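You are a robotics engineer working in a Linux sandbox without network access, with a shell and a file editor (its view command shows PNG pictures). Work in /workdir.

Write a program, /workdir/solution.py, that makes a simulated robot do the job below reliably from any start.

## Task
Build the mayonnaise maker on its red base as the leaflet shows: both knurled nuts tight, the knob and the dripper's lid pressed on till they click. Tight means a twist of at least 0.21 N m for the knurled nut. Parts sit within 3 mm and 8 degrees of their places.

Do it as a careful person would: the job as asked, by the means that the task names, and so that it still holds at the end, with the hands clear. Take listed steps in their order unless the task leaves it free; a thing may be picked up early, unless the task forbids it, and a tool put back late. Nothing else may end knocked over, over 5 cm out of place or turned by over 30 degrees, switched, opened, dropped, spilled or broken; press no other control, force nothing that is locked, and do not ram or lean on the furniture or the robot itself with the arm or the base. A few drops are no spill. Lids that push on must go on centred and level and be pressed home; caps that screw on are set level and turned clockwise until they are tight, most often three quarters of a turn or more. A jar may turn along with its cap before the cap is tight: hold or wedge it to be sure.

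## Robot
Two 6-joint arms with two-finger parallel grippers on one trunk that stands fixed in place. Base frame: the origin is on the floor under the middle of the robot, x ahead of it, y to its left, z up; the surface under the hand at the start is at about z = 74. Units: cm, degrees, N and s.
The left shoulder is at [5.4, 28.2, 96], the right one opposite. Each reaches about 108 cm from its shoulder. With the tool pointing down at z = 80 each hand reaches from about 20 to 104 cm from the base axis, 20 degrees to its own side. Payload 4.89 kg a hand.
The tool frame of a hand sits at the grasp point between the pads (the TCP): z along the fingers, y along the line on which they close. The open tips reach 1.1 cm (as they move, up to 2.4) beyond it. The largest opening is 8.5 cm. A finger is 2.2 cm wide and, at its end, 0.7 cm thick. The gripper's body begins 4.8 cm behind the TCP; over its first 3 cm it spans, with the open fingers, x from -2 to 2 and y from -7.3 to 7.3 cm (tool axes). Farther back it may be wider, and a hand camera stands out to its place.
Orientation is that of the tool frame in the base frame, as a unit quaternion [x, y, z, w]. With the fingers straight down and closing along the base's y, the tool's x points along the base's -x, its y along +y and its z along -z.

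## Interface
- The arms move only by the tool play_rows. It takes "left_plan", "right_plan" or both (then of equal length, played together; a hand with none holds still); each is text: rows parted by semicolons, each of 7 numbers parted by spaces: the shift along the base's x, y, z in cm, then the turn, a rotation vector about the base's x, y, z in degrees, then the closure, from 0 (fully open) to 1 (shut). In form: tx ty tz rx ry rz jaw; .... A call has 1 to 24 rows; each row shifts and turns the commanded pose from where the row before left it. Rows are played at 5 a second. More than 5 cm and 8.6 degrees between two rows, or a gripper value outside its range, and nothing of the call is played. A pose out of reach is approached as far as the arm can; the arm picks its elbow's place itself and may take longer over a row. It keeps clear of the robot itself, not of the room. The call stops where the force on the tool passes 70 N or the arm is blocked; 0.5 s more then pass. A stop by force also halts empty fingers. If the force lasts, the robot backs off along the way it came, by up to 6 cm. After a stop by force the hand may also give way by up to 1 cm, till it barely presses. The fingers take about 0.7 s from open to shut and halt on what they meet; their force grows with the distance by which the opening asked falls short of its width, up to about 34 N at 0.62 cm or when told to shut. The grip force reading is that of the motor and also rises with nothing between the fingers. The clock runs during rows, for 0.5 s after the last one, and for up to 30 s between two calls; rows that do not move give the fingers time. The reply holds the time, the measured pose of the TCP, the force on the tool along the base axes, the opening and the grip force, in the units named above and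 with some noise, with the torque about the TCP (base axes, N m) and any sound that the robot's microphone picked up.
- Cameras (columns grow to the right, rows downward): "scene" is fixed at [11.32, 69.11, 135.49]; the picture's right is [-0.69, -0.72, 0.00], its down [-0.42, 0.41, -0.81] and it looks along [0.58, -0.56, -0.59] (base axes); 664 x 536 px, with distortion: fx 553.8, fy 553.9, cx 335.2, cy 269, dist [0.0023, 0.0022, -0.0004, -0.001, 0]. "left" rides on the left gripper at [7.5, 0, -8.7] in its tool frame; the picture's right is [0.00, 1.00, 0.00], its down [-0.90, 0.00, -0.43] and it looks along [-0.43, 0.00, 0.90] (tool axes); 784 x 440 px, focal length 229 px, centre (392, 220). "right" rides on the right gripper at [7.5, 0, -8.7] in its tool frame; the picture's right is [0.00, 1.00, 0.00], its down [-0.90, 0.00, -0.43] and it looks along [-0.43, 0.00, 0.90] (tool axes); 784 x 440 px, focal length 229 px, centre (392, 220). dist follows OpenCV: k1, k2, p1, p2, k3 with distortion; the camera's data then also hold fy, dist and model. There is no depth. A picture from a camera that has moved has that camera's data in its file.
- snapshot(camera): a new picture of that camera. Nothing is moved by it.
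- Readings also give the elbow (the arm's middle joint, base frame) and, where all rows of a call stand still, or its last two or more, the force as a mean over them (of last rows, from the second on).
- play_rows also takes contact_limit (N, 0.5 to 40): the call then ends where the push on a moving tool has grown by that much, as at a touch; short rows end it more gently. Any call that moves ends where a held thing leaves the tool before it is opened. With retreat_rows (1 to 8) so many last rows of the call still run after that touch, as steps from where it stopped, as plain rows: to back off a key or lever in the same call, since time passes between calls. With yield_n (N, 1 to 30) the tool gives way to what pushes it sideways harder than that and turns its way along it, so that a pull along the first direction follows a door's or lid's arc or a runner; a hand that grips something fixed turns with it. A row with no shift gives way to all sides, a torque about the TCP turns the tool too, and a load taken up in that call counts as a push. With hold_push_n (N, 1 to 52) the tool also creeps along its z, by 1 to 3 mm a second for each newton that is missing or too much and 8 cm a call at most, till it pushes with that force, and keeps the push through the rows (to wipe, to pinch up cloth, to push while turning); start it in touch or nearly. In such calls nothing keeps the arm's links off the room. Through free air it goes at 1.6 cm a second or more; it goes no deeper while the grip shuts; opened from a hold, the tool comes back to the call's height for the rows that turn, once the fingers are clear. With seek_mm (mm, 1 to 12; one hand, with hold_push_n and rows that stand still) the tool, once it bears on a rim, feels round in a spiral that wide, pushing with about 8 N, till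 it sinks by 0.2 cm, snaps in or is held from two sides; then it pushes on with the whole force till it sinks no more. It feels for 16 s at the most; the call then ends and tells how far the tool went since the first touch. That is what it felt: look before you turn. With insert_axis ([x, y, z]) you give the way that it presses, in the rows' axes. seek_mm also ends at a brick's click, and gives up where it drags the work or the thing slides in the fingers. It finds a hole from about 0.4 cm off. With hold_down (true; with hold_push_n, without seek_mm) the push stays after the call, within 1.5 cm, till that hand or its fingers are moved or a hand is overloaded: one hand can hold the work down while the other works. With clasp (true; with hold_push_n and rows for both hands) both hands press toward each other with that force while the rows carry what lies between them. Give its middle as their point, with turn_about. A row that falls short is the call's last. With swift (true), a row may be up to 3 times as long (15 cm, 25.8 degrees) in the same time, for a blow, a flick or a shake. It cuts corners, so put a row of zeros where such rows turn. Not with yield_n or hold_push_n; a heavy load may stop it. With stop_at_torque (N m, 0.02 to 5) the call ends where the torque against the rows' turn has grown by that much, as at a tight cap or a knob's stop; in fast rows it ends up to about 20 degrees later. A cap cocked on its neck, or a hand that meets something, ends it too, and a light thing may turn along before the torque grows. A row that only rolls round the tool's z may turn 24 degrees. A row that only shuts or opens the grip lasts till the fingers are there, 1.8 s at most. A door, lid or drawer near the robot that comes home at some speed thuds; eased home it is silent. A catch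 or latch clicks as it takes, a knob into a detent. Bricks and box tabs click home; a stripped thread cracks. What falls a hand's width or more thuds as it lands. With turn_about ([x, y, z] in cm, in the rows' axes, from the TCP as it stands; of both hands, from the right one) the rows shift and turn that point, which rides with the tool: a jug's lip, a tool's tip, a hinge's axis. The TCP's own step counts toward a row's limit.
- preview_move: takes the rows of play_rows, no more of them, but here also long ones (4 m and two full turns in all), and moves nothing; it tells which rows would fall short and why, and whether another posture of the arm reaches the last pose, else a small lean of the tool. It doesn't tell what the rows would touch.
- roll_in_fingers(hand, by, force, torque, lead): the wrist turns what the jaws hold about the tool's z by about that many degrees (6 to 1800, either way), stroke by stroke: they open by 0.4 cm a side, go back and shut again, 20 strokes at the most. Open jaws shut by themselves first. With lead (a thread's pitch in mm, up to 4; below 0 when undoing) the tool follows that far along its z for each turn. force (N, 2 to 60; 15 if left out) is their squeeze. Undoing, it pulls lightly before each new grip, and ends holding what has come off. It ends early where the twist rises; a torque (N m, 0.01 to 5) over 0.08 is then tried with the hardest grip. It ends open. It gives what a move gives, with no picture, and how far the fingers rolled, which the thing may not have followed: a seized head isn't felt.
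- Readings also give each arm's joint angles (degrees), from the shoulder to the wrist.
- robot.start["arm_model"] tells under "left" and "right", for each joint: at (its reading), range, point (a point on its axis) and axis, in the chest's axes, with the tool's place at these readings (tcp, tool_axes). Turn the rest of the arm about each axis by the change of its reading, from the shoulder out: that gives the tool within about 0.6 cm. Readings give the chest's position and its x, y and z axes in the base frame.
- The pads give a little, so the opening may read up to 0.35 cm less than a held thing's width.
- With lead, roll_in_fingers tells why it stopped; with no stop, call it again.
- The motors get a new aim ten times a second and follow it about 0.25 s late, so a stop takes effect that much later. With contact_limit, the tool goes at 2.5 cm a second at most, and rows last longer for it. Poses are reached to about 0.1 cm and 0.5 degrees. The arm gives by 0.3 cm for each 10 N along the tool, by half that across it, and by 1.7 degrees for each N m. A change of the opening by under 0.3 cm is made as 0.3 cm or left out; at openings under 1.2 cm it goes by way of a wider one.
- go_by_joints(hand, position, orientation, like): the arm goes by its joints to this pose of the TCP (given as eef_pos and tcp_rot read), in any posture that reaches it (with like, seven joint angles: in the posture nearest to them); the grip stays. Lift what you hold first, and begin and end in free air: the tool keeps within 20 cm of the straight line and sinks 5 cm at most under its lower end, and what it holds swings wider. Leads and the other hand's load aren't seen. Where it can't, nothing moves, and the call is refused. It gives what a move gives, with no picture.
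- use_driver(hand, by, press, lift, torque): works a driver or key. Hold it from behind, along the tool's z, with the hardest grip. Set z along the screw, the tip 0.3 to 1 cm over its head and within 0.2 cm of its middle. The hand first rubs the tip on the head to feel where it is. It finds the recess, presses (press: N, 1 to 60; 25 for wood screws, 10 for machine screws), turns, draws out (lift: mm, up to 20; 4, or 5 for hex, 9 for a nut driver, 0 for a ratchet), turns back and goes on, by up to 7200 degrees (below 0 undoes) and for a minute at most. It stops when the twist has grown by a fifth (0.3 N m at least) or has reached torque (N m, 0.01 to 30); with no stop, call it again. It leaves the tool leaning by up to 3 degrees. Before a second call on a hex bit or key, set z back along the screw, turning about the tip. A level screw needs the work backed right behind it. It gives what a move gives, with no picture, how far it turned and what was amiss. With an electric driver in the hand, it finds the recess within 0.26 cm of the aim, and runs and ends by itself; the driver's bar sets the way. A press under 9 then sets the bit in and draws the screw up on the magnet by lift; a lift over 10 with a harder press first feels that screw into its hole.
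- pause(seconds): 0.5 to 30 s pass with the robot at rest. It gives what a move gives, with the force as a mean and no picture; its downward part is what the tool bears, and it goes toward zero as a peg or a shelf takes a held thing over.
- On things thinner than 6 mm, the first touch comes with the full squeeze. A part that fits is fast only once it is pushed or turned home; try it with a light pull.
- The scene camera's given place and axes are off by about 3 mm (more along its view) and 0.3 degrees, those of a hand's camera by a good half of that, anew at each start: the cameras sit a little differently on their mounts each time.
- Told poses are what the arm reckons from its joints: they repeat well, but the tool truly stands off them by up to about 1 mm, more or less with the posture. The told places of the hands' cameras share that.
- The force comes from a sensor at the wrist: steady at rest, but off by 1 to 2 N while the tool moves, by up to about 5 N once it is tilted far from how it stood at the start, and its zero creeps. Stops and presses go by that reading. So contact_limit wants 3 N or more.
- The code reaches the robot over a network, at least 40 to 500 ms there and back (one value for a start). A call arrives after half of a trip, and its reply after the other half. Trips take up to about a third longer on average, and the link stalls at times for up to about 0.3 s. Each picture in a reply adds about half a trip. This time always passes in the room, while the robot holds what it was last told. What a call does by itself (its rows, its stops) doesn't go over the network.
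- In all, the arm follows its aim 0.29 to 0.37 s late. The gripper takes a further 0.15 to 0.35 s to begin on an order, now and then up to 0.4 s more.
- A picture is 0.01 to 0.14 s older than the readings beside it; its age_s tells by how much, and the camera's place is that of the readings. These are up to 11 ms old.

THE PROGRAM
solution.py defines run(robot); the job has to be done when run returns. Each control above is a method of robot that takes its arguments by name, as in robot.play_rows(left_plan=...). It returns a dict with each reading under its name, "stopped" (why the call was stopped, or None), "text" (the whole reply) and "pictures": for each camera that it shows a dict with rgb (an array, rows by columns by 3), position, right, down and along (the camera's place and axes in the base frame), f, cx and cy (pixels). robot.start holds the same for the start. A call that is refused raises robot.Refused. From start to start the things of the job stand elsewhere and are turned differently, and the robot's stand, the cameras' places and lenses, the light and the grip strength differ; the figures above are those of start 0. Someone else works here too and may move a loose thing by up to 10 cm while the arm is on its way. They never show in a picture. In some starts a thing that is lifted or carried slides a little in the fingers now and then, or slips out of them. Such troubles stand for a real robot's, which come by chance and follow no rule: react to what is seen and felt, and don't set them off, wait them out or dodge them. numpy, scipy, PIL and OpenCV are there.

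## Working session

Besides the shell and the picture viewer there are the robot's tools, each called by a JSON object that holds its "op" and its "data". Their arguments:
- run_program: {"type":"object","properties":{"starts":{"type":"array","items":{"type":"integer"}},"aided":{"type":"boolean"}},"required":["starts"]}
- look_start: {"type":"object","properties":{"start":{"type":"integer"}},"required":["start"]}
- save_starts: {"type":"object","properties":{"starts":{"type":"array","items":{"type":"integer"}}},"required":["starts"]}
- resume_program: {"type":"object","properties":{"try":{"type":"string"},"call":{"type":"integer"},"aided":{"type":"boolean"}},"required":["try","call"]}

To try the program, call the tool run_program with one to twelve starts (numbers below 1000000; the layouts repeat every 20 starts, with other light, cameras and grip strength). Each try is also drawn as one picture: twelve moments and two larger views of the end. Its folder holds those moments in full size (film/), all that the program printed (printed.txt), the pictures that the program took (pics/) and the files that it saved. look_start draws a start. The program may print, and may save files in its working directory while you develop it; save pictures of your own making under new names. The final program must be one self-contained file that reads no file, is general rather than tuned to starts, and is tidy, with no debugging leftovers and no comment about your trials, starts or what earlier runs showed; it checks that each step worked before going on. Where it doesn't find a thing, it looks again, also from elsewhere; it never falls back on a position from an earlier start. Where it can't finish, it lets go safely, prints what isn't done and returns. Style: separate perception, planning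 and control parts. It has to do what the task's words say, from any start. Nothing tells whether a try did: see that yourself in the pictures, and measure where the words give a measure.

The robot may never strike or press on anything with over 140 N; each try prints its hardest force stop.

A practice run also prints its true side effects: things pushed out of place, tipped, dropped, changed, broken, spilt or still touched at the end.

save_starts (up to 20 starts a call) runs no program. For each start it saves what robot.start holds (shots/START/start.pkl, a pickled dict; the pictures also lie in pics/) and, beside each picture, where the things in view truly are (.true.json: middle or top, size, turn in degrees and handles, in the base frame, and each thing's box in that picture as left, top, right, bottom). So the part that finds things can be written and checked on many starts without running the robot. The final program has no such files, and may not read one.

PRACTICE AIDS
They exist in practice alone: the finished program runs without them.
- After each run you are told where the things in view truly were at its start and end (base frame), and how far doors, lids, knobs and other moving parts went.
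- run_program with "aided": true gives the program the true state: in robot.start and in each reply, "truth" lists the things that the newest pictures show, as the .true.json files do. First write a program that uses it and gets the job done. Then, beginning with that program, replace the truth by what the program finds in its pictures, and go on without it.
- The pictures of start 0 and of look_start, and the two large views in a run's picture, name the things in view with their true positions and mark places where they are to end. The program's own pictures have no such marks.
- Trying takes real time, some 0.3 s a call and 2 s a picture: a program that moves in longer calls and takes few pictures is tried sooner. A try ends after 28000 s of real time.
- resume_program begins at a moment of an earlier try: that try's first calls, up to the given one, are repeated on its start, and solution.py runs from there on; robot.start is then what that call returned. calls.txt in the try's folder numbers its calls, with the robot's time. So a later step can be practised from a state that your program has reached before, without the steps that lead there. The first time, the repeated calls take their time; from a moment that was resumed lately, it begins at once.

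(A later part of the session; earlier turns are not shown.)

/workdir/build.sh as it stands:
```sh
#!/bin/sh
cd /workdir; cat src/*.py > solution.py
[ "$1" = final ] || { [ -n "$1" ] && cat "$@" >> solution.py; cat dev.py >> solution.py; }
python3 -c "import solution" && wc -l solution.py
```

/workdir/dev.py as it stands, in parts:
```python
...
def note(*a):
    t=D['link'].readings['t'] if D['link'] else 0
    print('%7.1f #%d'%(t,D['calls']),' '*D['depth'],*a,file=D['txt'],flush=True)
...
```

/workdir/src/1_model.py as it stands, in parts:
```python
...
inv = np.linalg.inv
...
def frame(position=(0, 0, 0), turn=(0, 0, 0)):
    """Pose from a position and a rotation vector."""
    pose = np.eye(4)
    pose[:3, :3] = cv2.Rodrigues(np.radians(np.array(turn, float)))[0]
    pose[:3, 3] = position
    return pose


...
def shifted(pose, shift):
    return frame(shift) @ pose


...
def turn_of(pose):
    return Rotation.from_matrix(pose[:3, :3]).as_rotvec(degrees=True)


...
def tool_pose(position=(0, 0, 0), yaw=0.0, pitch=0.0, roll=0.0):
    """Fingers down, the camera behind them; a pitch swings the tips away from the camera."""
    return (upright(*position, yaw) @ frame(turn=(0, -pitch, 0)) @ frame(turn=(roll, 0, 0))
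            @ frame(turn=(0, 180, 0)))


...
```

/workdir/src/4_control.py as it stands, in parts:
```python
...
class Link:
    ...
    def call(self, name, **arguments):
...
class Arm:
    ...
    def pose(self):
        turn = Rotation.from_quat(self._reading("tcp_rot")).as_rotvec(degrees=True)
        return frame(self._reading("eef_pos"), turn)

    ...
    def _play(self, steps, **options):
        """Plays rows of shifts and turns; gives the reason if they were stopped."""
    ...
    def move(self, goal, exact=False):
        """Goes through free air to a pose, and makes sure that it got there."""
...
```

```bash
cd /workdir && cat src/3_plan.py src/4_control.py
```

```text
# ======================================================================================
# Planning
# ======================================================================================

SHOULDERS = {"left": np.array([6.0, 42.0, 96.0]), "right": np.array([6.0, -42.0, 96.0])}
LONGEST_STRETCH = 80.3
LEAST_CLEARANCE = 0.2
CARRY_MARGIN = 1.5


def wrist_of(side, tool):
    """The arm's bearing, its two wrist joints, and how far it has to stretch for a tool pose."""
    near = tool[:3, 3] - 24.2 * tool[:3, 2] - SHOULDERS[side]
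    offset = 13.4 if side == "right" else -13.4
    bearing = np.arctan2(near[1], near[0]) - np.arcsin(offset / max(norm(near[:2]), 14.0))
    across = np.array([-np.sin(bearing), np.cos(bearing), 0.0])
    link = np.cross(across, tool[:3, 2])
    far = near + 10.0 * link / norm(link) - offset * across
    return np.degrees(bearing), np.array([near, far]) + SHOULDERS[side], norm(far)


def reachable(side, tool):
    bearing, _, stretch = wrist_of(side, tool)
    return 25.0 < stretch < LONGEST_STRETCH and abs(wrap(heading(tool) - bearing)) < 150.0


def hand_hull(opening):
    """Points on the outside of the gripper and its camera, in the tool frame."""
    points = []
    for rise in np.arange(0.0, 13.1, 0.75):
        inner, outer, thick = hand_section(opening, rise)
        points += [(x, sign * y, tip_depth(opening) - rise) for sign in (-1, 1)
                   for x in np.linspace(-thick, thick, 5)
                   for y in np.linspace(inner, outer, int(outer - inner) + 2)]
    points += [(x, y, -7.0) for x in np.linspace(5, 10, 6) for y in np.linspace(-2.3, 2.3, 5)]
    return np.array(points)


def clearance(side, tool, hull, obstacles):
    """Least distance of the hand from the obstacles, each taken as solid down to the table."""
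    points = np.vstack([transform(tool, hull), wrist_of(side, tool)[1]])
    girth = np.r_[np.zeros(len(hull)), 7.0, 7.0]
    least = 3.0
    for obstacle in obstacles:
        beside, above, _ = gaps(obstacle.kind.solids, transform(inv(obstacle.pose), points))
        least = min(least, (np.maximum(beside, above).min(-1) - girth).min())
    return least


@dataclass
class Plan:
    """Which hand takes a part, and how."""
    side: str
    grip: Grip
    part: np.ndarray            # the pose of the part for which it was made
    take: np.ndarray            # the tool at the part
    put: np.ndarray             # the tool at the goal

    def tool_at(self, part):
        """The tool at the part, where that has been measured anew."""
        if self.grip.spots:
            return part @ inv(self.part) @ self.take
        return shifted(self.take, part[:3, 3] - self.part[:3, 3])

    def spun(self, kind, goal, hold):
        """The goal of a held part, turned so that the hand stands as planned if the part allows it."""
        yaw = heading(goal) + heading(self.put) - heading(goal @ inv(hold))
        return turned_toward(goal, yaw, kind.period if kind.keyed else 0)


def camera_at(position, yaw=0.0, pitch=0.0, roll=0.0):
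    tool = tool_pose((0, 0, 0), yaw, pitch, roll)
    return shifted(tool, position - (tool @ CAMERA_ON_TOOL)[:3, 3])


PARKING = {"left": tool_pose((42, 45, 102)), "right": tool_pose((42, -45, 102))}
SURVEYS = [{"left": [camera_at((48, 32, 110)), camera_at((66, 32, 110)), camera_at((58, 10, 110))],
            "right": [camera_at((46, -12, 110)), camera_at((62, -12, 110)), camera_at((76, -10, 110), pitch=12)]},
           {"left": [camera_at((36, 22, 110)), camera_at((56, 44, 110)), camera_at((74, 22, 110), pitch=12)],
            "right": [camera_at((36, -8, 110)), camera_at((54, -26, 110)), camera_at((72, -22, 110), pitch=12),
                      camera_at((68, 2, 110))]}]


class Planner:
    """Chooses the hand, the grasp and the places to look from."""

    def __init__(self, world):
        self.world = world

    def travel_height(self):
        return self.world.skyline() + 2.0 + tip_depth(0.0)

    def carry_height(self, item):
        """Height of the foot of a part that is carried."""
        return self.world.skyline(without=item) + CARRY_MARGIN

    @staticmethod
    def _grasps(item, grip):
        """Tool poses in the frame of a part, each with a cost."""
        spots = grip.spots or [(*transform(upright(yaw=yaw), (0, -grip.offset, 0))[:2], yaw)
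                               for yaw in range(-180, 180, 15)]
        for pitch in grip.pitches:
            for x, y, yaw in spots:
                tips = tool_pose((x, y, grip.height + 1.1 * np.sin(np.radians(pitch))), yaw, pitch)
                grasp = tips @ frame((0, 0, -tip_depth(grip.width)))
                failures = sum(norm(turn_of(inv(bad) @ item.pose @ grasp)) < 25
                               and norm((inv(bad) @ item.pose @ grasp)[:3, 3]) < 2.5 for bad in item.bad_grasps)
                yield grasp, (pitch / 15) ** 2 + (abs(x) if item.kind is BRIDGE else 0.0) + 4 * failures

    def _cost(self, side, item, part, grasp, hull):
        """How awkward it is to hold the part at this pose, and to lift it straight up from there."""
        tool = part @ grasp
        lifted = raised(tool, self.carry_height(item) - part[2, 3] if not item.mounted else 3.0)
        if not (reachable(side, tool) and reachable(side, lifted)):
            return np.inf
        room = clearance(side, tool, hull, self.world.obstacles(item))
        if room < LEAST_CLEARANCE:
            return np.inf
        bearing, _, stretch = wrist_of(side, lifted)
        return ((wrap(heading(tool) - bearing) / 120) ** 2 + 6 * max(0.0, 1.2 - room) ** 2
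                + max(0.0, stretch - 74.0) / 8)

    def plan(self, item, goal, favourite=None, grip=None):
        """The least awkward way to take an item to a goal."""
        grip = grip or item.kind.grip
        hull = hand_hull(grip.width + grip.room)
        picks = [(cost + self._cost(side, item, item.pose, grasp, hull) + 0.3 * (side != favourite), side, grasp)
                 for side in SHOULDERS for grasp, cost in self._grasps(item, grip)]
        spins = [0] if item.mounted else np.arange(0, 360, item.kind.period if item.kind.keyed else 15)
        best, least, known = None, np.inf, {}
        for cost, side, grasp in sorted(picks, key=lambda pick: pick[0]):
            if cost >= least:
                break
            for spin in spins:
                part = goal @ upright(yaw=spin)
                key = (side, (np.round(part @ grasp, 2) + 0.0).tobytes())
                if key not in known:
                    known[key] = self._cost(side, item, part, grasp, hull)
                if cost + known[key] < least:
                    best, least = Plan(side, grip, item.pose, item.pose @ grasp, part @ grasp), cost + known[key]
        if best is None:
            raise Setback(f"no hand can get at the {item.kind.name}")
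        return best

    def overlook(self, side, tool, point, height=None, aside=0.0):
        """A tool pose, turned like the given one, with the camera as nearly above a point as it goes."""
        tool = at_height(tool, height or self.travel_height())
        shift = np.r_[point[:2] - (tool @ CAMERA_ON_TOOL)[:2, 3], 0.0]
        shift += (2.0 * tool[:3, 0] + aside * tool[:3, 1]) * [1, 1, 0]
        for share in (1.0, 0.75, 0.5, 0.25):
            if reachable(side, shifted(tool, share * shift)):
                return shifted(tool, share * shift)
        return tool

    def calibration_poses(self, side):
        """Views of the base with the wrist turned and tilted in several ways."""
        base = self.world.mounted(BASE).pose[:3, 3]
        outward = 1 if side == "left" else -1
        poses = [camera_at(base + offset, *turn) for offset, turn in (
            ((-3, 0, 32), (0, 0, 0)), ((0, 3, 32), (-80, 0, 0)), ((0, -3, 32), (80, 0, 0)),
            ((-10, 0, 31), (0, 25, 0)), ((-3, 10 * outward, 32), (0, 0, -20 * outward)),
            ((-3, -10 * outward, 32), (0, 0, 20 * outward)), ((-6, 0, 44), (0, 10, 0)))]
        return [pose for pose in poses if reachable(side, pose)]

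# ======================================================================================
# Control
# ======================================================================================

class Link:
    """The line to the robot: keeps the newest readings and counts the snaps that are heard."""

    def __init__(self, robot):
        self.robot = robot
        self.readings = dict(robot.start)
        self.snaps = 0

    def call(self, name, **arguments):
        try:
            reply = getattr(self.robot, name)(**arguments)
        except self.robot.Refused as refusal:
            raise Setback(f"{name} was refused: {refusal}") from refusal
        self.readings.update(reply)
        self.snaps += sum(line.startswith("heard") and ("snap" in line or "click" in line)
                          for line in reply["text"].splitlines())
        return reply


class Arm:
    def __init__(self, link, side):
        self.link = link
        self.side = side
        self.camera = Camera()
        self.closure = 0.0

    def _reading(self, name):
        return np.array(self.link.readings[f"{self.side}_{name}"], float)

    @property
    def pose(self):
        turn = Rotation.from_quat(self._reading("tcp_rot")).as_rotvec(degrees=True)
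        return frame(self._reading("eef_pos"), turn)

    @property
    def opening(self):
        return float(self._reading("width"))

    @property
    def force(self):
        return self._reading("contact_force")

    @property
    def twist(self):
        return float(self._reading("wrist_torque")[2])

    def _play(self, steps, **options):
        """Plays rows of shifts and turns; gives the reason if they were stopped."""
        for first in range(0, len(steps), 24):
            rows = ";".join(" ".join(f"{value:.4f}" for value in (*step, self.closure))
                            for step in steps[first:first + 24])
            stopped = self.link.call("play_rows", **{f"{self.side}_plan": rows}, **options)["stopped"]
            if stopped:
                return stopped
        return None

    def _path(self, goal, pace):
        """Rows along a straight line that turn the wrist the way which keeps it within its range."""
        start, joints = self.pose, self._reading("joint angles")
        bearing = wrist_of(self.side, goal)[0]
        wound = (joints[0] - joints[6]) * (1 if self.side == "right" else -1)
        yaw_from = wound + wrap(heading(start) - wound)
        yaw_to = bearing + wrap(heading(goal) - bearing)
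        lean = turn_of(upright(yaw=-yaw_to) @ goal @ inv(upright(yaw=-yaw_from) @ start))
        shift = goal[:3, 3] - start[:3, 3]
        count = int(max(norm(shift) / pace, (abs(yaw_to - yaw_from) + norm(lean)) / 7.5)) + 1
        turns = [upright(yaw=yaw_from + share * (yaw_to - yaw_from)) @ frame(turn=share * lean)
                 @ upright(yaw=-yaw_from) for share in np.linspace(0, 1, count + 1)]
        return [np.r_[shift / count, turn_of(after @ before.T)]
                for before, after in zip(turns, turns[1:])]

    def move(self, goal, exact=False):
        """Goes through free air to a pose, and makes sure that it got there."""
        within = (0.035, 0.2) if exact else (0.4, 1.5)
        for attempt in range(4):
            error = inv(self.pose) @ goal
            if norm(error[:3, 3]) < within[0] and norm(turn_of(error)) < within[1]:
                return
            if attempt < 3:
                stopped = self._play(self._path(goal, 3.5) + [np.zeros(6)] * (1 + exact))
                if stopped:
                    raise Setback(stopped)
        if norm(error[:3, 3]) > 0.5:
            raise Setback(f"the {self.side} hand did not get to where it was sent")

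    def feel(self, goal, force=5.0, pace=0.3, **options):
        """Goes gently toward a pose; tells whether it touched something on the way."""
        stopped = self._play(self._path(goal, pace), contact_limit=force, **options)
        if stopped and "force" not in stopped:
            raise Setback(stopped)
        return bool(stopped)

    def travel(self, goal, height, exact=False):
        """Goes up to a safe height, across, and down to a pose."""
        if self.pose[2, 3] < height - 0.3:
            self.move(at_height(self.pose, height))
        if goal[2, 3] < height - 0.3:
            self.move(at_height(goal, height))
        self.move(goal, exact)

    def open(self, opening):
        closure = float(np.clip(1 - opening / FULL_OPENING, 0, 1))
        if closure != self.closure:
            self.closure = closure
            self._play([np.zeros(6)] * 2)

    def shut(self):
        self.open(0.0)

    def press(self, force):
        self._play([np.zeros(6)] * 10, hold_push_n=force)

    def screw(self, torque, lead):
        """Turns a nut down for a while; tells whether it came to a stop."""
        reply = self.link.call("roll_in_fingers", hand=self.side, by=1800, force=15,
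                               torque=torque, lead=lead)
        self.closure = 1 - self.opening / FULL_OPENING
        return bool(reply["stopped"])

    def roll(self, angle):
        """Turns about the fingers, clockwise as seen from above, and comes to rest."""
        self._play([np.r_[0, 0, 0, 0, 0, -angle], np.zeros(6), np.zeros(6)])

    def look(self):
        picture = self.link.call("snapshot", camera=self.side)["pictures"][self.side]
        return View(self.camera, picture, self.pose[:3, 3], self.opening)
```

```bash
cd /workdir && cat src/5_job.py dev.py nt.py
```

```text
# ======================================================================================
# The job
# ======================================================================================

ATTEMPTS = 6
NUDGES = [(0.0, 0.0)] + [tuple(radius * np.array([np.cos(angle), np.sin(angle)]))
                         for radius, first in ((0.1, 0.0), (0.2, 0.8)) for angle in first + np.arange(4) * np.pi / 2]
SEATED = 0.25
THREAD_LEAD = 1.25
TIGHT = 0.27


@dataclass
class Load:
    """A part in the fingers."""
    item: Item
    plan: Plan
    hold: np.ndarray            # its pose in the tool's frame


class Builder:
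    def __init__(self, robot):
        self.link = Link(robot)
        self.arms = {side: Arm(self.link, side) for side in SHOULDERS}
        self.arm = self.arms["right"]
        self.world = World()
        self.planner = Planner(self.world)
        self.load = None
        self.placed = {}
        self.surveys = 0

    # ---- getting about and looking --------------------------------------------------

    def go(self, goal, exact=False):
        self.arm.travel(goal, self.planner.travel_height(), exact)

    def use(self, side):
        """Hands the work to one arm and gets the other out of its way."""
        if side != self.arm.side:
            self.go(PARKING[self.arm.side])
            self.arm = self.arms[side]

    def survey(self, thorough=False):
        """Looks over the whole table and takes stock of the parts."""
        views = []
        for side in sorted(self.arms, key=lambda side: (side == self.arm.side) != bool(self.world.items)):
            self.use(side)
            self.arm.open(FULL_OPENING)
            for survey in SURVEYS if thorough else SURVEYS[:1]:
                for pose in survey[side]:
                    self.go(pose)
                    views.append(self.arm.look())
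            if not self.arm.camera.calibrated:
                find_base(self.world, views)
                self.calibrate()
        take_stock(self.world, views)

    def calibrate(self):
        base, views = self.world.mounted(BASE), []
        for pose in self.planner.calibration_poses(self.arm.side):
            self.go(pose)
            views.append(self.arm.look())
        find_base(self.world, views)
        found = calibrate(self.arm.camera, at_height(base.pose, TABLE), views)
        if found.support < 0.6:
            self.arm.camera.mount = CAMERA_ON_TOOL
            raise Setback(f"the {self.arm.side} camera could not be calibrated")
        self.arm.camera.calibrated = True
        base.pose = found.pose

    def locate(self, item, views, spread):
        """Measures an item anew; it is a setback if it is not where it was expected."""
        found = measure(item, views, spread, self.world.others(item))
        if found.support < SURE:
            raise Setback(f"the {item.kind.name} is not where it was")
        item.pose = found.pose

    def look_down_on(self, item, tool, aside=0.0):
        self.go(self.planner.overlook(self.arm.side, tool, item.pose[:3, 3], aside=aside))
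        return self.arm.look()

    # ---- taking a part --------------------------------------------------------------

    def approach(self, item, goal, grip=None):
        """Puts the open fingers around an item, measuring it ever more closely on the way."""
        plan, side = self.planner.plan(item, goal, self.arm.side, grip), None
        while plan.side != side:
            side = plan.side
            self.use(side)
            views = [self.look_down_on(item, plan.take)]
            self.locate(item, views, ROUGH)
            plan = self.planner.plan(item, goal, side, grip)
        self.arm.open(plan.grip.width + plan.grip.room)
        self.go(raised(plan.take, item.kind.height - plan.grip.height + 1.5))
        views.append(self.arm.look())
        self.locate(item, views, CLOSE)
        take = plan.tool_at(item.pose)
        self.arm.move(at_height(take, self.arm.pose[2, 3]), exact=True)
        if self.arm.feel(take, 6.0, 0.8) and self.arm.pose[2, 3] > take[2, 3] + 0.2:
            item.bad_grasps.append(take)
            raise Setback(f"the hand met something on its way to the {item.kind.name}")
        views.append(self.arm.look())
        self.locate(item, views, CLOSE)
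        self.arm.move(plan.tool_at(item.pose), exact=True)
        return plan

    def grasp(self, plan):
        self.arm.shut()
        if not self.holds(plan.grip):
            raise Setback(f"the fingers closed to {self.arm.opening:.2f} cm, not to {plan.grip.width} cm")

    def holds(self, grip):
        return -0.27 < self.arm.opening - grip.width < 0.3

    def pick(self, item, goal):
        plan = self.approach(item, goal)
        self.grasp(plan)
        view = self.arm.look()
        gripped = fit(item.kind, [item.pose], [view], GRIPPED)
        if gripped.support > SURE:
            item.pose = gripped.pose
        self.load = Load(item, plan, inv(view.tool) @ item.pose)
        clear = max(item.pose[2, 3] + 2.5, TABLE + RACK + 0.5 if HOLDERS.get(item.kind) is RACK_TOP else 0)
        if self.arm.feel(self.tool_for(at_height(item.pose, clear)), 15.0, 0.6):
            raise Setback(f"the {item.kind.name} does not come free")
        self.lift()
        self.check_hold()
        self.lift()

    # ---- carrying it ----------------------------------------------------------------

    @property
    def held_pose(self):
        return self.arm.pose @ self.load.hold

    def tool_for(self, part):
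        return part @ inv(self.load.hold)

    def lift(self):
        rise = self.planner.carry_height(self.load.item) - self.held_pose[2, 3]
        if rise > 0:
            self.arm.move(raised(self.arm.pose, rise))

    def check_hold(self):
        """Looks at the part in the fingers, which may have slid."""
        view, load = self.arm.look(), self.load
        if not self.holds(load.plan.grip):
            raise Setback(f"the {load.item.kind.name} has slipped out")
        found = measure_held(load.item.kind, view.tool @ load.hold, view)
        if found.support > SURE:
            load.hold = inv(view.tool) @ found.pose
        return view

    def goal(self, step):
        return self.load.plan.spun(step.kind, self.world.seat(step), self.load.hold)

    def locate_host(self, step):
        """Measures the part that the held one goes onto, looking past the held one."""
        host, item = self.world.mounted(step.host), self.load.item
        wide = step.kind in (DECK, BRIDGE)
        views, blockers = [], [other for other in self.world.others(host) if other is not item]
        for aside in (18, -18, 24, -24) if wide else (0, 5, -5):
            above = self.tool_for(at_height(self.goal(step), self.planner.carry_height(item)))
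            self.arm.move(self.planner.overlook(self.arm.side, above, self.goal(step)[:3, 3], above[2, 3], aside))
            views.append(self.check_hold())
            views[-1].load = Item(step.kind, self.held_pose)
            self.lift()
            found = measure(host, views, LEANING_ARM if step.host is CRANK else CLOSE, blockers)
            if found.support > 0.5 and found.count > 40 and len(views) > wide:
                if step.host is BASE:
                    self.world.move_built(found.pose)
                host.pose = turned_toward(found.pose, heading(host.pose), step.host.period)
                return
        raise Setback(f"the {step.host.name} is not where it was")

    # ---- setting it in its place ----------------------------------------------------

    def lower(self, goal, z, force=5.0, **options):
        """Feels down with the part's foot toward a height; gives the height that it got to."""
        if self.held_pose[2, 3] > z:
            self.arm.feel(self.tool_for(at_height(goal, z)), force, **options)
        return self.held_pose[2, 3]

    def thread_on(self, step, nudge):
        """One try to put the held part on its guide and down to its seat; tells whether it is there."""
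        mouth = self.world.mounted(step.host).pose[2, 3] + step.entry
        goal = shifted(self.goal(step), (*nudge, 0))
        rest = goal[2, 3] + step.proud
        self.arm.move(self.tool_for(at_height(goal, self.held_pose[2, 3])), exact=True)
        foot = self.lower(goal, max(rest - 0.35, mouth - 1.2))
        if foot < mouth - 0.9 and foot > rest + 1.0:
            self.lower(goal, rest + (1.3 if step.kind in (BEATER, BRIDGE) else 0.6), 12.0, pace=0.5)
        if foot < mouth - 0.9:
            foot = self.lower(goal, rest - 0.35)
        if foot > rest + SEATED:
            self.check_hold()
        if step.kind is GEAR and self.held_pose[2, 3] < mouth + 0.1:
            self.mesh(goal)
        if self.held_pose[2, 3] < rest + SEATED:
            return True
        foot = self.held_pose[2, 3]
        self.arm.feel(raised(self.arm.pose, mouth + 0.5 - foot if foot > mouth - 1.2 else 0.6), 15.0, 0.5)
        return False

    def mesh(self, goal):
        """Rocks the gear till its teeth drop between those of the beaters."""
        for turn in (4, 8, -4, -8, 12, -12):
            foot = self.held_pose[2, 3]
            if foot < goal[2, 3] + SEATED:
                return
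            self.arm.move(self.tool_for(at_height(goal @ upright(yaw=turn), foot + 0.15)), exact=True)
            self.lower(goal @ upright(yaw=turn), goal[2, 3] - 0.35, pace=0.2)

    def square_up(self):
        """Turns the gear or the crank, and the gears with it, into line with the base."""
        part = self.held_pose
        turn = wrap(heading(self.world.mounted(BASE).pose) - heading(part), self.load.item.kind.period)
        if abs(turn) > 1.5:
            self.arm.move(self.tool_for(raised(part, 0.1) @ upright(yaw=turn)), exact=True)

    def put(self, step):
        item = self.load.item
        self.locate_host(step)
        mouth = self.world.mounted(step.host).pose[2, 3] + step.entry
        self.arm.move(self.tool_for(at_height(self.goal(step), self.planner.carry_height(item))))
        self.check_hold()
        self.lower(self.goal(step), mouth + 0.6, 8.0, pace=0.8)
        if not any(self.thread_on(step, nudge) for nudge in NUDGES):
            raise Setback(f"the {step.kind.name} does not go into its place")
        if step.kind in (GEAR, CRANK):
            self.square_up()
        self.release()
        self.inspect(step, item)
        item.mounted = True
        self.placed[step] = item

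    def release(self):
        item, grip = self.load.item, self.load.plan.grip
        item.pose, self.load = self.held_pose, None
        self.withdraw(grip)

    def withdraw(self, grip):
        self.arm.open(grip.width + min(grip.room, 1.4))
        self.arm.feel(raised(self.arm.pose, 3.0), 8.0, 1.0)

    def inspect(self, step, item, proud=None):
        """Looks whether an item is in its place."""
        seat = raised(self.world.seat(step), step.proud if proud is None else proud)
        spread, tool = LEANING if step.kind in (BRIDGE, CRANK) else CLOSE, self.arm.pose
        views = []
        for aside in (0, 6, -6):
            views.append(self.look_down_on(item, tool, aside))
            found = measure(item, views[-2:], spread, self.world.others(item))
            if found.support > SURE:
                item.pose = found.pose
                if step.kind.keyed:
                    item.pose = turned_toward(item.pose, heading(seat), step.kind.period)
                error = inv(seat) @ item.pose
                if norm(error[:2, 3]) < 0.28 and abs(error[2, 3]) < 0.35:
                    return
        raise Setback(f"the {step.kind.name} is not in its place")

    # ---- making it fast -------------------------------------------------------------

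    def tighten(self, step, nut):
        plan = self.approach(nut, nut.pose)
        self.grasp(plan)
        lowest = plan.tool_at(self.world.seat(step))[2, 3]
        for _ in range(6):
            if self.arm.screw(TIGHT, THREAD_LEAD):
                break
            if self.arm.pose[2, 3] < lowest:
                self.arm.move(at_height(self.arm.pose, lowest), exact=True)
        else:
            raise Setback("the nut does not get tight")
        self.withdraw(plan.grip)
        nut.pose = self.world.seat(step)
        self.inspect(step, nut, proud=0.0)

    def press_home(self, step, item):
        fingertips = Grip(0.0, item.kind.height, pitches=(0,), room=0.0)
        plan = self.planner.plan(item, item.pose, self.arm.side, fingertips)
        if plan.side != self.arm.side:
            self.use(plan.side)
            self.locate(item, [self.look_down_on(item, plan.take)], ROUGH)
        top = plan.tool_at(item.pose)
        self.arm.shut()
        self.go(raised(top, 1.0), exact=True)
        if not self.arm.feel(raised(top, -0.7), 4.0, 0.2):
            raise Setback(f"the fingers missed the {item.kind.name}")
        for force in (12, 18, 25, 35, 48):
            if not self.link.snaps:
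                self.arm.press(force)
        self.arm.move(raised(top, 2.0))
        if not self.link.snaps:
            raise Setback(f"the {item.kind.name} does not click")
        self.arm.open(6.0)
        self.inspect(step, item, proud=0.0)

    # ---- the steps, and what to do when they go wrong ---------------------------------

    def carry_out(self, step):
        if step not in self.placed:
            if not self.world.loose(step.kind):
                raise Setback(f"no {step.kind.name} is to be seen")
            seat = self.world.seat(step)
            self.pick(min(self.world.loose(step.kind), key=lambda item: norm(item.pose[:2, 3] - seat[:2, 3])), seat)
            self.link.snaps = 0
            self.put(step)
        if step.kind is NUT:
            self.tighten(step, self.placed[step])
        elif step.proud:
            self.press_home(step, self.placed[step])

    def put_back(self):
        """Sets the held part down where it was taken from."""
        home = self.load.item.pose
        self.arm.feel(raised(self.arm.pose, max(self.planner.carry_height(self.load.item) - self.held_pose[2, 3], 0)),
                      15.0, 0.8)
        self.check_hold()
        self.arm.move(self.tool_for(at_height(home, self.held_pose[2, 3])), exact=True)
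        self.lower(home, home[2, 3] - 0.3, 8.0, pace=0.5)
        self.release()

    def clear_hand(self):
        """Leaves the working hand empty and above everything."""
        if self.load and self.holds(self.load.plan.grip):
            self.put_back()
        self.load = None
        if self.arm.pose[2, 3] < self.planner.travel_height() - 0.5:
            self.arm.open(min(self.arm.opening + 1.2, FULL_OPENING))
            self.arm.feel(at_height(self.arm.pose, self.planner.travel_height()), 12.0, 1.0)

    def persist(self, step):
        """Carries out a step, looking over the table anew after each setback; tells whether it is done."""
        for attempt in range(ATTEMPTS):
            try:
                if attempt or not self.world.items:
                    self.clear_hand()
                    self.survey(thorough=attempt > 1)
                self.carry_out(step)
                return True
            except Setback as setback:
                print(f"{step.kind.name}: {setback}")
        return False

    def build(self):
        """Follows the leaflet; gives the steps that are not done."""
        for number, step in enumerate(LEAFLET):
            if not self.persist(step):
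                return LEAFLET[number:]
        return []

    def leave(self):
        for _ in range(3):
            try:
                self.clear_hand()
                self.go(PARKING[self.arm.side])
                return
            except Setback as setback:
                print(f"while clearing the hands: {setback}")


def run(robot):
    builder = Builder(robot)
    left_over = builder.build()
    builder.leave()
    if left_over:
        print("Not done:", ", ".join(step.kind.name for step in left_over))
    else:
        print("The mayonnaise maker is built.")

# ---------------- development harness (not part of the final program) ----------------
import pickle,traceback,sys,time
np.set_printoptions(suppress=True,precision=2,linewidth=200)
NAMES={'mixer base':BASE,'mixing bowl':BOWL,'gear deck':DECK,'geared beater':BEATER,'drive gear':GEAR,'top bridge':BRIDGE,'crank arm':CRANK,'oil dripper':DRIPPER,'tall pillar':PILLAR,'short spacer':SPACER,'crank knob':KNOB,'dripper lid':LID,'knurled nut':NUT}
MID={'deck':(0,-.2),'bridge':(0,.9),'crank':(1.65,0)}
def tpose(t):
    k=NAMES[t['name']];m=MID.get(k.name,(0,0))
    return upright(*t['centre'][:2],t['foot_top_z'][0] if t['tilt']<1 else t['centre'][2]-k.height/2,t['yaw'])@frame((-m[0],-m[1],0))
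D=dict(log=[],txt=None,link=None,calls=0,depth=0,step=-1)
def note(*a):
    t=D['link'].readings['t'] if D['link'] else 0
    print('%7.1f #%d'%(t,D['calls']),' '*D['depth'],*a,file=D['txt'],flush=True)
_print=print
_call=Link.call
def call(self,name,**k):
    D['link']=self
    try: r=_call(self,name,**k)
    except Setback as e: note('REFUSED',name,e);raise
    D['calls']+=1
    h=[l for l in r['text'].splitlines() if l.startswith('heard')]
    if h: note(*h)
    if name=='roll_in_fingers': note('roll',r['stopped'],'|',r['text'][:300].replace('\n',' / '),'z',r[k['hand']+'_eef_pos'][2])
    elif r.get('stopped') and 'contact_limit' not in k or r.get('stopped') and 'force' not in r['stopped']: note('STOPPED',name,r['stopped'])
    if name=='snapshot': D['pic']=r['pictures'][k['camera']]
    return r
Link.call=call
_look=Arm.look
def look(self):
    v=_look(self);p=D['pic'];v.index=len(D['log'])
    D['log'].append(dict(tag=sys._getframe(1).f_code.co_name,side=self.side,pic={k:x for k,x in p.items() if k!='rgb'},pose=self.pose,opening=self.opening,truth=self.link.readings.get('truth',[]),t=self.link.readings['t'],call=D['calls'],step=D['step'],mount=self.camera.mount,table=self.camera.table))
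    return v
Arm.look=look
_fit=fit
def fit(kind,guesses,views,spread,blockers=()):
    f=_fit(kind,guesses,views,spread,blockers)
    name=[n for n,v in globals().items() if v is spread];name=name[0] if name else '?'
    if D.get('quiet'): return f
    T=[(tpose(t),t) for t in D['log'][views[-1].index]['truth'] if NAMES.get(t['name']) is kind];s=''
    if T:
        q,t=min(T,key=lambda q:norm(q[0][:3,3]-f.pose[:3,3]));s='err %s %.1f tilt %s'%(f.pose[:3,3]-q[:3,3],wrap(heading(f.pose)-heading(q),kind.period) if kind.period else 0,t['tilt'])
    c=inv(guesses[0])@f.pose
    note('fit',kind.name,name,[v.index for v in views],'sup %.2f n %d'%(f.support,f.count),'moved',f.pose[:3,3]-guesses[0][:3,3],turn_of(c).round(1),s)
    return f
_stock=take_stock
def take_stock(world,views):
    D['quiet']=True
    try: _stock(world,views)
    finally: D['quiet']=False
    note('stock',*['%s%s'%(i.kind.name,np.r_[i.pose[:3,3],heading(i.pose)].round(1)) for i in world.items if not i.mounted or i.kind is BASE])
_feel=Arm.feel
def feel(self,goal,force=5.0,pace=.3,**o):
    r=_feel(self,goal,force,pace,**o)
    if r: note('touch at',force,'N short',self.pose[:3,3]-goal[:3,3],'F',self.force)
    return r
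Arm.feel=feel
_move=Arm.move
def move(self,goal,exact=False):
    _move(self,goal,exact);e=inv(self.pose)@goal
    if exact and(norm(e[:3,3])>.05 or norm(turn_of(e))>.3): note('inexact',e[:3,3],turn_of(e))
Arm.move=move
def traced(name):
    f=getattr(Builder,name)
    def g(self,*a,**k):
        if name=='carry_out': D['step']=LEAFLET.index(a[0]);note('=====',D['step'],a[0].kind.name);D.setdefault('states',{}).setdefault(D['calls'],state(self))
        elif name=='thread_on': note(name,np.array(a[1]))
        else: note(name)
        D['depth']+=1
        try: r=f(self,*a,**k)
        except Setback as e:
            if not hasattr(e,'told'): note('SETBACK',e);e.told=1
            raise
        finally: D['depth']-=1
        if name=='thread_on': note('  ->',r,'foot %.2f'%(self.held_pose[2,3]-self.goal(a[0])[2,3]-a[0].proud))
        if name=='approach': note('  ->',r.side,'pitch %.0f yaw %.0f -> %.0f'%(np.degrees(np.arccos(min(1,-r.take[2,2]))),heading(r.take),heading(r.put)))
        return r
    setattr(Builder,name,g)
for n in 'survey calibrate approach locate_host thread_on mesh square_up inspect tighten press_home put_back clear_hand carry_out'.split()+EXTRA_TRACE if 'EXTRA_TRACE' in globals() else 'survey calibrate approach locate_host thread_on mesh square_up inspect tighten press_home put_back clear_hand carry_out'.split(): traced(n)
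def state(b):
    return dict(step=D['step'],side=b.arm.side,items=[(i.kind.name,i.pose.tolist(),i.mounted) for i in b.world.items],fix=[(i.kind.name,i.pose.tolist()) for i in b.world.fixtures],
        cams={s:(a.camera.mount.tolist(),a.camera.table.tolist(),a.closure) for s,a in b.arms.items()},placed={LEAFLET.index(s):b.world.items.index(i) for s,i in b.placed.items()})
def restore(b,S):
    K={k.name:k for k in globals().values() if isinstance(k,Kind)}
    b.world.items[:]=[Item(K[n],np.array(p),m) for n,p,m in S['items']];b.world.fixtures[:]=[Item(K[n],np.array(p)) for n,p in S['fix']]
    for s,(m,t,c) in S['cams'].items(): a=b.arms[s];a.camera=Camera(np.array(m),np.array(t),True);a.closure=c
    b.placed={LEAFLET[int(s)]:b.world.items[i] for s,i in S['placed'].items()};b.arm=b.arms[S['side']]
def run(robot):
    D['txt']=open('notes.txt','w');b=Builder(robot);t0=time.process_time()
    try:
        first=0
        if globals().get('RESUME'): restore(b,RESUME);first=RESUME['step'];D['link']=b.link
        if globals().get('EXPERIMENT'): EXPERIMENT(b);return
        left=[]
        for n in range(first,globals().get('LAST',15)+1):
            if not b.persist(LEAFLET[n]): left=LEAFLET[n:];break
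        b.leave();print('NOT DONE '+left[0].kind.name if left else 'built','t',b.link.readings['t'],'cpu %.0f'%(time.process_time()-t0))
    except Exception: note(traceback.format_exc());print('CRASH',traceback.format_exc()[-400:])
    finally: pickle.dump(dict(log=D['log'],states=D.get('states')),open('log.pkl','wb'))
import sys,re,glob
"""notable lines of notes"""
def notable(l):
    m=re.search(r'fit (\w+) (\w+) .*sup ([\d.]+)',l)
    if m:
        mv=[abs(float(x)) for x in re.search(r'moved \[(.*?)\]',l).group(1).split()]
        e=re.search(r'err \[(.*?)\]',l);er=[abs(float(x)) for x in e.group(1).split()] if e else [0]
        return float(m.group(3))<(.4 if m.group(1)=='beater' else .55) or max(mv)>.28 or max(er)>.28
    if 'inexact' in l or re.search(r'#\d+ +(approach|locate_host|inspect|square_up|mesh|calibrate|clear_hand|survey|-> (left|right))',l): return False
    if re.search(r'thread_on \[0. 0.\]|-> True foot -?0\.[01]',l): return False
    m=re.search(r'touch at 5.0 N short \[(.*?)\]',l)
    if m and float(m.group(1).split()[2])<.5: return False
    return True
if __name__=='__main__':
    t0=float(sys.argv[2]) if len(sys.argv)>2 else 0
    for l in open(sys.argv[1]+'/notes.txt'):
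        try:
            if float(l.split()[0])<t0: continue
        except: pass
        if notable(l): print(re.sub(r' +',' ',l.rstrip())[:330 if 'roll' in l else 170])
```

```bash
cd /workdir && ls runs && ls runs/015_start23 | head -20 && ls runs/015_start23/pics | wc -l && ls runs/015_start23/pics | head -8 && grep -n "stock" runs/015_start23/notes.txt | cut -c1-900 | head -4 && cat ds.py
```

```text
002_start1
003_start0
004_start0
005_start0
006_start0
006_start2
006_start5
006_start9
007_start0
008_start0
009_start0
010_start0
011_start0
012_start0
013_start21
013_start22
013_start23
013_start24
013_start25
013_start26
013_start27
013_start28
013_start29
013_start30
013_start31
013_start32
014_start31
015_start23
calls.txt
film
film.png
log.pkl
notes.txt
pics
printed.txt
solution.py
554
000_left.json
000_left.png
000_right.json
000_right.png
000_scene.json
000_scene.png
003_left.json
003_left.png
9:   59.7 #40   stock base[ 61.7  11.8  74.1 -88.9] bridge[ 77.3  12.7  73.8 -86.4] deck[ 59.2  36.5  74.2 -88.6] bowl[75.5 39.4 74.  -0.3] gear[50.1  3.9 74.2 -9.4] beater[80.3 -7.  75.2 -4.3] beater[ 82.9 -12.4  75.2  -4.2] dripper[ 85.3 -17.4  82.2   0. ] pillar[ 71.3 -18.5  75.3  -0. ] pillar[ 71.5 -13.5  75.2  -0.1] nut[ 66.6 -13.8  75.2   1.4] nut[66.8 -5.9 75.3  0.2] lid[79.9 26.2 74.   0. ] crank[ 52.4  -9.1  73.9 -81.8] spacer[ 54.7 -23.7  74.2  -0. ] spacer[71.7 -8.6 75.3  0. ]
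96:  314.9 #196   stock base[ 61.7  11.7  74.1 -88.9] bridge[ 77.2  12.4  74.1 -86.3] deck[ 59.2  36.5  74.2 -88.7] gear[50.1  3.9 74.2 -9.5] dripper[ 85.2 -17.3  82.2  -0. ] nut[ 66.6 -13.8  75.1   2.2] nut[66.8 -5.9 75.3 -0. ] lid[79.9 26.2 74.   0. ] crank[ 52.4  -9.2  73.9 -81.8] spacer[ 54.7 -23.7  74.3  -0. ] spacer[71.7 -8.6 75.3 -0. ] beater[80.3 -7.  75.2 -4.1] beater[ 82.9 -12.4  75.2  -4.8]
266:  738.1 #489   stock base[ 61.7  11.8  74.  -88.9] bridge[ 77.3  12.8  73.8 -86.3] dripper[ 85.3 -17.3  82.2  -0. ] nut[ 66.5 -13.8  75.1   2.4] nut[66.8 -5.9 75.3 -0.1] lid[79.9 26.2 73.9  0. ] crank[ 52.3  -9.2  73.9 -81.8] spacer[ 54.8 -23.6  74.5   0.2]
274:  800.9 #525   stock base[ 61.7  11.8  74.  -88.9] dripper[ 85.3 -17.3  82.1  -0. ] nut[ 66.5 -13.8  75.2   1.9] nut[66.9 -5.8 75.3  1.2] lid[79.8 26.2 74.1  0. ] crank[ 52.4  -9.2  74.  -82. ] bridge[ 77.1  12.5  74.2 -86.3] spacer[72.  -3.5 75.2 -0. ]
import pickle,glob,cv2,numpy as np
exec(open('src/1_model.py').read())
NAMES={'mixer base':BASE,'mixing bowl':BOWL,'gear deck':DECK,'geared beater':BEATER,'drive gear':GEAR,'top bridge':BRIDGE,'crank arm':CRANK,'oil dripper':DRIPPER,'tall pillar':PILLAR,'short spacer':SPACER,'crank knob':KNOB,'dripper lid':LID,'knurled nut':NUT}
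MID={'deck':(0,-.2),'bridge':(0,.9),'crank':(1.65,0)}
np.set_printoptions(suppress=True,precision=2,linewidth=200)
def tpose(t):
    k=NAMES[t['name']];m=MID.get(k.name,(0,0))
    return upright(*t['centre'][:2],t['foot_top_z'][0] if t['tilt']<1 else t['centre'][2]-k.height/2,t['yaw'])@frame((-m[0],-m[1],0))
def things(e): return [(NAMES[t['name']],tpose(t)) for t in e['truth'] if t['name'] in NAMES]
def load(d):
    return pickle.load(open(d+'/log.pkl','rb'))
def pic(e): return dict(e['pic'],rgb=cv2.imdecode(e['png'],1))

exec(open('src/2_vision.py').read())
def views(L):
    cams={s:Camera() for s in('left','right')}
    for e in L: e['view']=None
    def V(e):
        return View(cams[e['side']],pic(e),e['pose'][:3,3],e['opening'])
    return cams,V
def prep(d,verbose=False):
    L=load(d);cams,V=views(L);b=[q for k,q in things(L[0]) if k is BASE][0]
    for s in cams:
        V([e for e in L if e['side']==s][0])
        f=calibrate(cams[s],b,[V(e) for e in L if e['side']==s and e['tag']=='cal'])
        cams[s].dz=f.state[8];cams[s].base=f.pose
        if verbose: print(d[-2:],s[0],f.state,'%.2f %.2f'%(f.rms,f.support))
    return L,cams,V
def overlay(tr,pose,S=360,txt=''):
    v=tr.view;px=v.project(transform(pose,tr.points))
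    if len(px)==0: return np.zeros((S,S,3),np.uint8)
    c=(px.min(0)+px.max(0))/2;h=max((px.max(0)-px.min(0)).max()/2*1.25,18);s=S/2/h
    M=np.array([[s,0,S/2-c[0]*s],[0,s,S/2-c[1]*s]]);im=cv2.warpAffine(np.clip(v.rgb[...,::-1]*100,0,255).astype(np.uint8),M,(S,S),flags=cv2.INTER_CUBIC)
    for p,q,w in zip(px,tr.found,tr.weight):
        a=((p-c)*s+S/2);b=((q-c)*s+S/2)
        cv2.circle(im,tuple((a*8).astype(int)),8,(255,0,255),-1,cv2.LINE_AA,3)
        if w>.1: cv2.circle(im,tuple((b*8).astype(int)),10,(0,255,0) if w>.5 else (0,200,255),-1,cv2.LINE_AA,3)
    cv2.putText(im,txt,(4,14),0,.5,(0,255,255),1);return im
```

```bash
cd /workdir && grep -n "inexact" runs/015_start23/notes.txt | head -20; grep -c inexact runs/015_start23/notes.txt; sed -n 60,100p runs/015_start23/calls.txt | cut -c1-260
```

```text
14:   91.2 #50    inexact [-0.03  0.06 -0.11] [-0.12 -0.46  0.11]
16:   97.5 #55    inexact [ 0.04  0.03 -0.03] [0.11 0.11 0.34]
25:  119.9 #69    inexact [ 0.03  0.04 -0.05] [-0.11 -0.1  -0.05]
34:  142.0 #84    inexact [ 0.05 -0.01  0.07] [ 0.25 -0.02  0.02]
36:  148.4 #89    inexact [-0.04  0.1  -0.  ] [-0.18 -0.16 -0.13]
53:  190.3 #117    inexact [ 0.04 -0.11  0.01] [ 0.14  0.11 -0.03]
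55:  196.5 #122    inexact [-0.01 -0.05 -0.  ] [-0.25  0.35  0.15]
64:  210.9 #135    inexact [-0.03  0.07 -0.04] [-0.   -0.3   0.21]
74:  240.1 #154    inexact [ 0.07 -0.02 -0.  ] [0.24 0.08 0.08]
93:  273.2 #176    inexact [-0.01 -0.06  0.05] [ 0.06  0.06 -0.  ]
102:  343.0 #211    inexact [-0.07  0.01 -0.03] [-0.05  0.03  0.26]
113:  362.7 #226    inexact [0.02 0.01 0.02] [-0.19 -0.19 -0.13]
122:  394.2 #244    inexact [-0.06 -0.04  0.  ] [0.08 0.15 0.  ]
124:  400.4 #249    inexact [ 0.02  0.05 -0.04] [0.08 0.15 0.  ]
134:  419.9 #262    inexact [-0.02 -0.04  0.01] [-0.19  0.37  0.18]
143:  447.2 #279    inexact [ 0.05 -0.   -0.02] [ 0.14 -0.36  0.29]
161:  497.8 #311    inexact [-0.03  0.03 -0.06] [-0.08 -0.14  0.03]
171:  523.3 #329    inexact [-0.06 -0.05  0.03] [ 0.05 -0.09  0.2 ]
175:  529.2 #334     inexact [ 0.06 -0.09  0.06] [0.11 0.07 0.13]
177:  534.7 #338     inexact [-0.1   0.03 -0.01] [0.12 0.07 0.18]
51
60 103.0 s snapshot
61 104.2 s play_rows
62 106.8 s play_rows
63 106.8 s snapshot
64 108.8 s play_rows
65 108.9 s snapshot
66 115.9 s play_rows
67 117.2 s play_rows
68 118.6 s play_rows
69 119.9 s play_rows
70 121.8 s play_rows
71 123.4 s play_rows
72 125.3 s play_rows
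73 126.8 s play_rows
74 128.4 s play_rows
75 128.4 s snapshot
76 132.3 s play_rows
77 132.3 s snapshot
78 134.9 s play_rows
79 136.4 s play_rows
80 137.8 s play_rows
81 137.8 s snapshot
82 139.4 s play_rows
83 140.7 s play_rows
84 142.0 s play_rows
85 144.2 s play_rows
86 144.2 s snapshot
87 145.7 s play_rows
88 147.0 s play_rows
89 148.4 s play_rows
90 150.1 s play_rows
91 150.2 s snapshot
92 152.1 s play_rows
93 154.0 s play_rows
94 154.1 s snapshot
95 156.7 s play_rows
96 156.8 s snapshot
97 158.5 s play_rows
98 158.5 s snapshot
99 159.7 s play_rows
100 161.9 s play_rows
```

```bash
cd /workdir && cat > e1.py <<'EOF'
def EXPERIMENT(b):
    a=b.arms['right'];rng=np.random.default_rng(1)
    a.move(tool_pose((62,-5,97),20))
    cmd=a.pose
    def show(tag):
        e=a.pose@inv(cmd);note(tag,'err',(a.pose[:3,3]-cmd[:3,3]),turn_of(e),a.link.readings['right_tcp_rot'])
    for k in range(3):
        a.link.call('pause',seconds=1);show('pause')
    for k in range(3):
        a._play([np.zeros(6)]*2);show('zeros')
    for sc in (.02,.05,.1,.3,1.5):
        for k in range(6):
            s=np.r_[rng.normal(0,sc,3),np.zeros(3)];p=a.pose
            a._play([s,np.zeros(6),np.zeros(6)]);cmd=shifted(cmd,s[:3]);note('step',s[:3],'went',a.pose[:3,3]-p[:3,3],turn_of(a.pose@inv(p)),'cum',a.pose[:3,3]-cmd[:3,3],turn_of(a.pose@inv(cmd)))
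        a.link.call('pause',seconds=1);show('pause')
    for sc in (.2,):
        for k in range(6):
            s=np.r_[np.zeros(3),rng.normal(0,sc,3)];p=a.pose
            a._play([s,np.zeros(6),np.zeros(6)]);cmd[:3,:3]=(frame(turn=s[3:])@cmd)[:3,:3];note('turn',s[3:],'went',a.pose[:3,3]-p[:3,3],turn_of(a.pose@inv(p)),'cum',a.pose[:3,3]-cmd[:3,3],turn_of(a.pose@inv(cmd)))
EOF
./build.sh e1.py
```

```text
1533 solution.py
```

{"op": "run_program", "data": {"starts": [23]}}

```text
start 23: the program ran to its end; ended at 66 s after 48 calls; force stops 0; side effects: none; picture: runs/016_start23/film.png
truly, at the start (base frame, cm): mixer base middle [61.7, 11.7, 82.3], turned -89.0 degrees; mixing bowl middle [75.5, 39.5, 78.1], turned -80.0 degrees; gear deck middle [59.0, 36.5, 75.0], turned -88.0 degrees; geared beater middle [80.2, -7.1, 80.8], turned -64.0 degrees; geared beater middle [82.8, -12.5, 80.8], turned -64.0 degrees; drive gear middle [50.0, 3.9, 76.5], turned -99.0 degrees; top bridge middle [78.1, 12.5, 74.5], turned -86.0 degrees; crank arm middle [52.5, -11.0, 75.2], turned -82.0 degrees; oil dripper middle [85.3, -17.4, 85.3], turned -64.0 degrees; tall pillar middle [71.5, -13.6, 79.4], turned -92.0 degrees; short spacer middle [71.9, -3.6, 76.4], turned -92.0 degrees; tall pillar middle [71.3, -18.6, 79.4], turned -92.0 degrees; short spacer middle [71.7, -8.6, 76.4], turned -92.0 degrees; crank knob middle [54.7, -23.8, 75.6], turned -109.0 degrees; dripper lid middle [79.9, 26.2, 74.9], turned -81.0 degrees; knurled nut middle [66.8, -5.9, 76.0], turned -92.0 degrees
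truly, at the end (base frame, cm): mixer base middle [61.7, 11.7, 82.3], turned -89.0 degrees; mixing bowl middle [75.5, 39.5, 78.1], turned -80.0 degrees; gear deck middle [59.0, 36.5, 75.0], turned -88.0 degrees; geared beater middle [80.2, -7.1, 80.8], turned -64.0 degrees; geared beater middle [82.8, -12.5, 80.8], turned -64.0 degrees; drive gear middle [50.0, 3.9, 76.5], turned -99.0 degrees; top bridge middle [78.1, 12.5, 74.5], turned -86.0 degrees; crank arm middle [52.5, -11.0, 75.2], turned -82.0 degrees; oil dripper middle [85.3, -17.4, 85.3], turned -64.0 degrees; tall pillar middle [71.5, -13.6, 79.4], turned -92.0 degrees; short spacer middle [71.9, -3.6, 76.4], turned -92.0 degrees; tall pillar middle [71.3, -18.6, 79.4], turned -92.0 degrees; short spacer middle [71.7, -8.6, 76.4], turned -92.0 degrees; crank knob middle [54.7, -23.8, 75.6], turned -109.0 degrees; dripper lid middle [79.9, 26.2, 74.9], turned -81.0 degrees; knurled nut middle [66.8, -5.9, 76.0], turned -92.0 degrees
```

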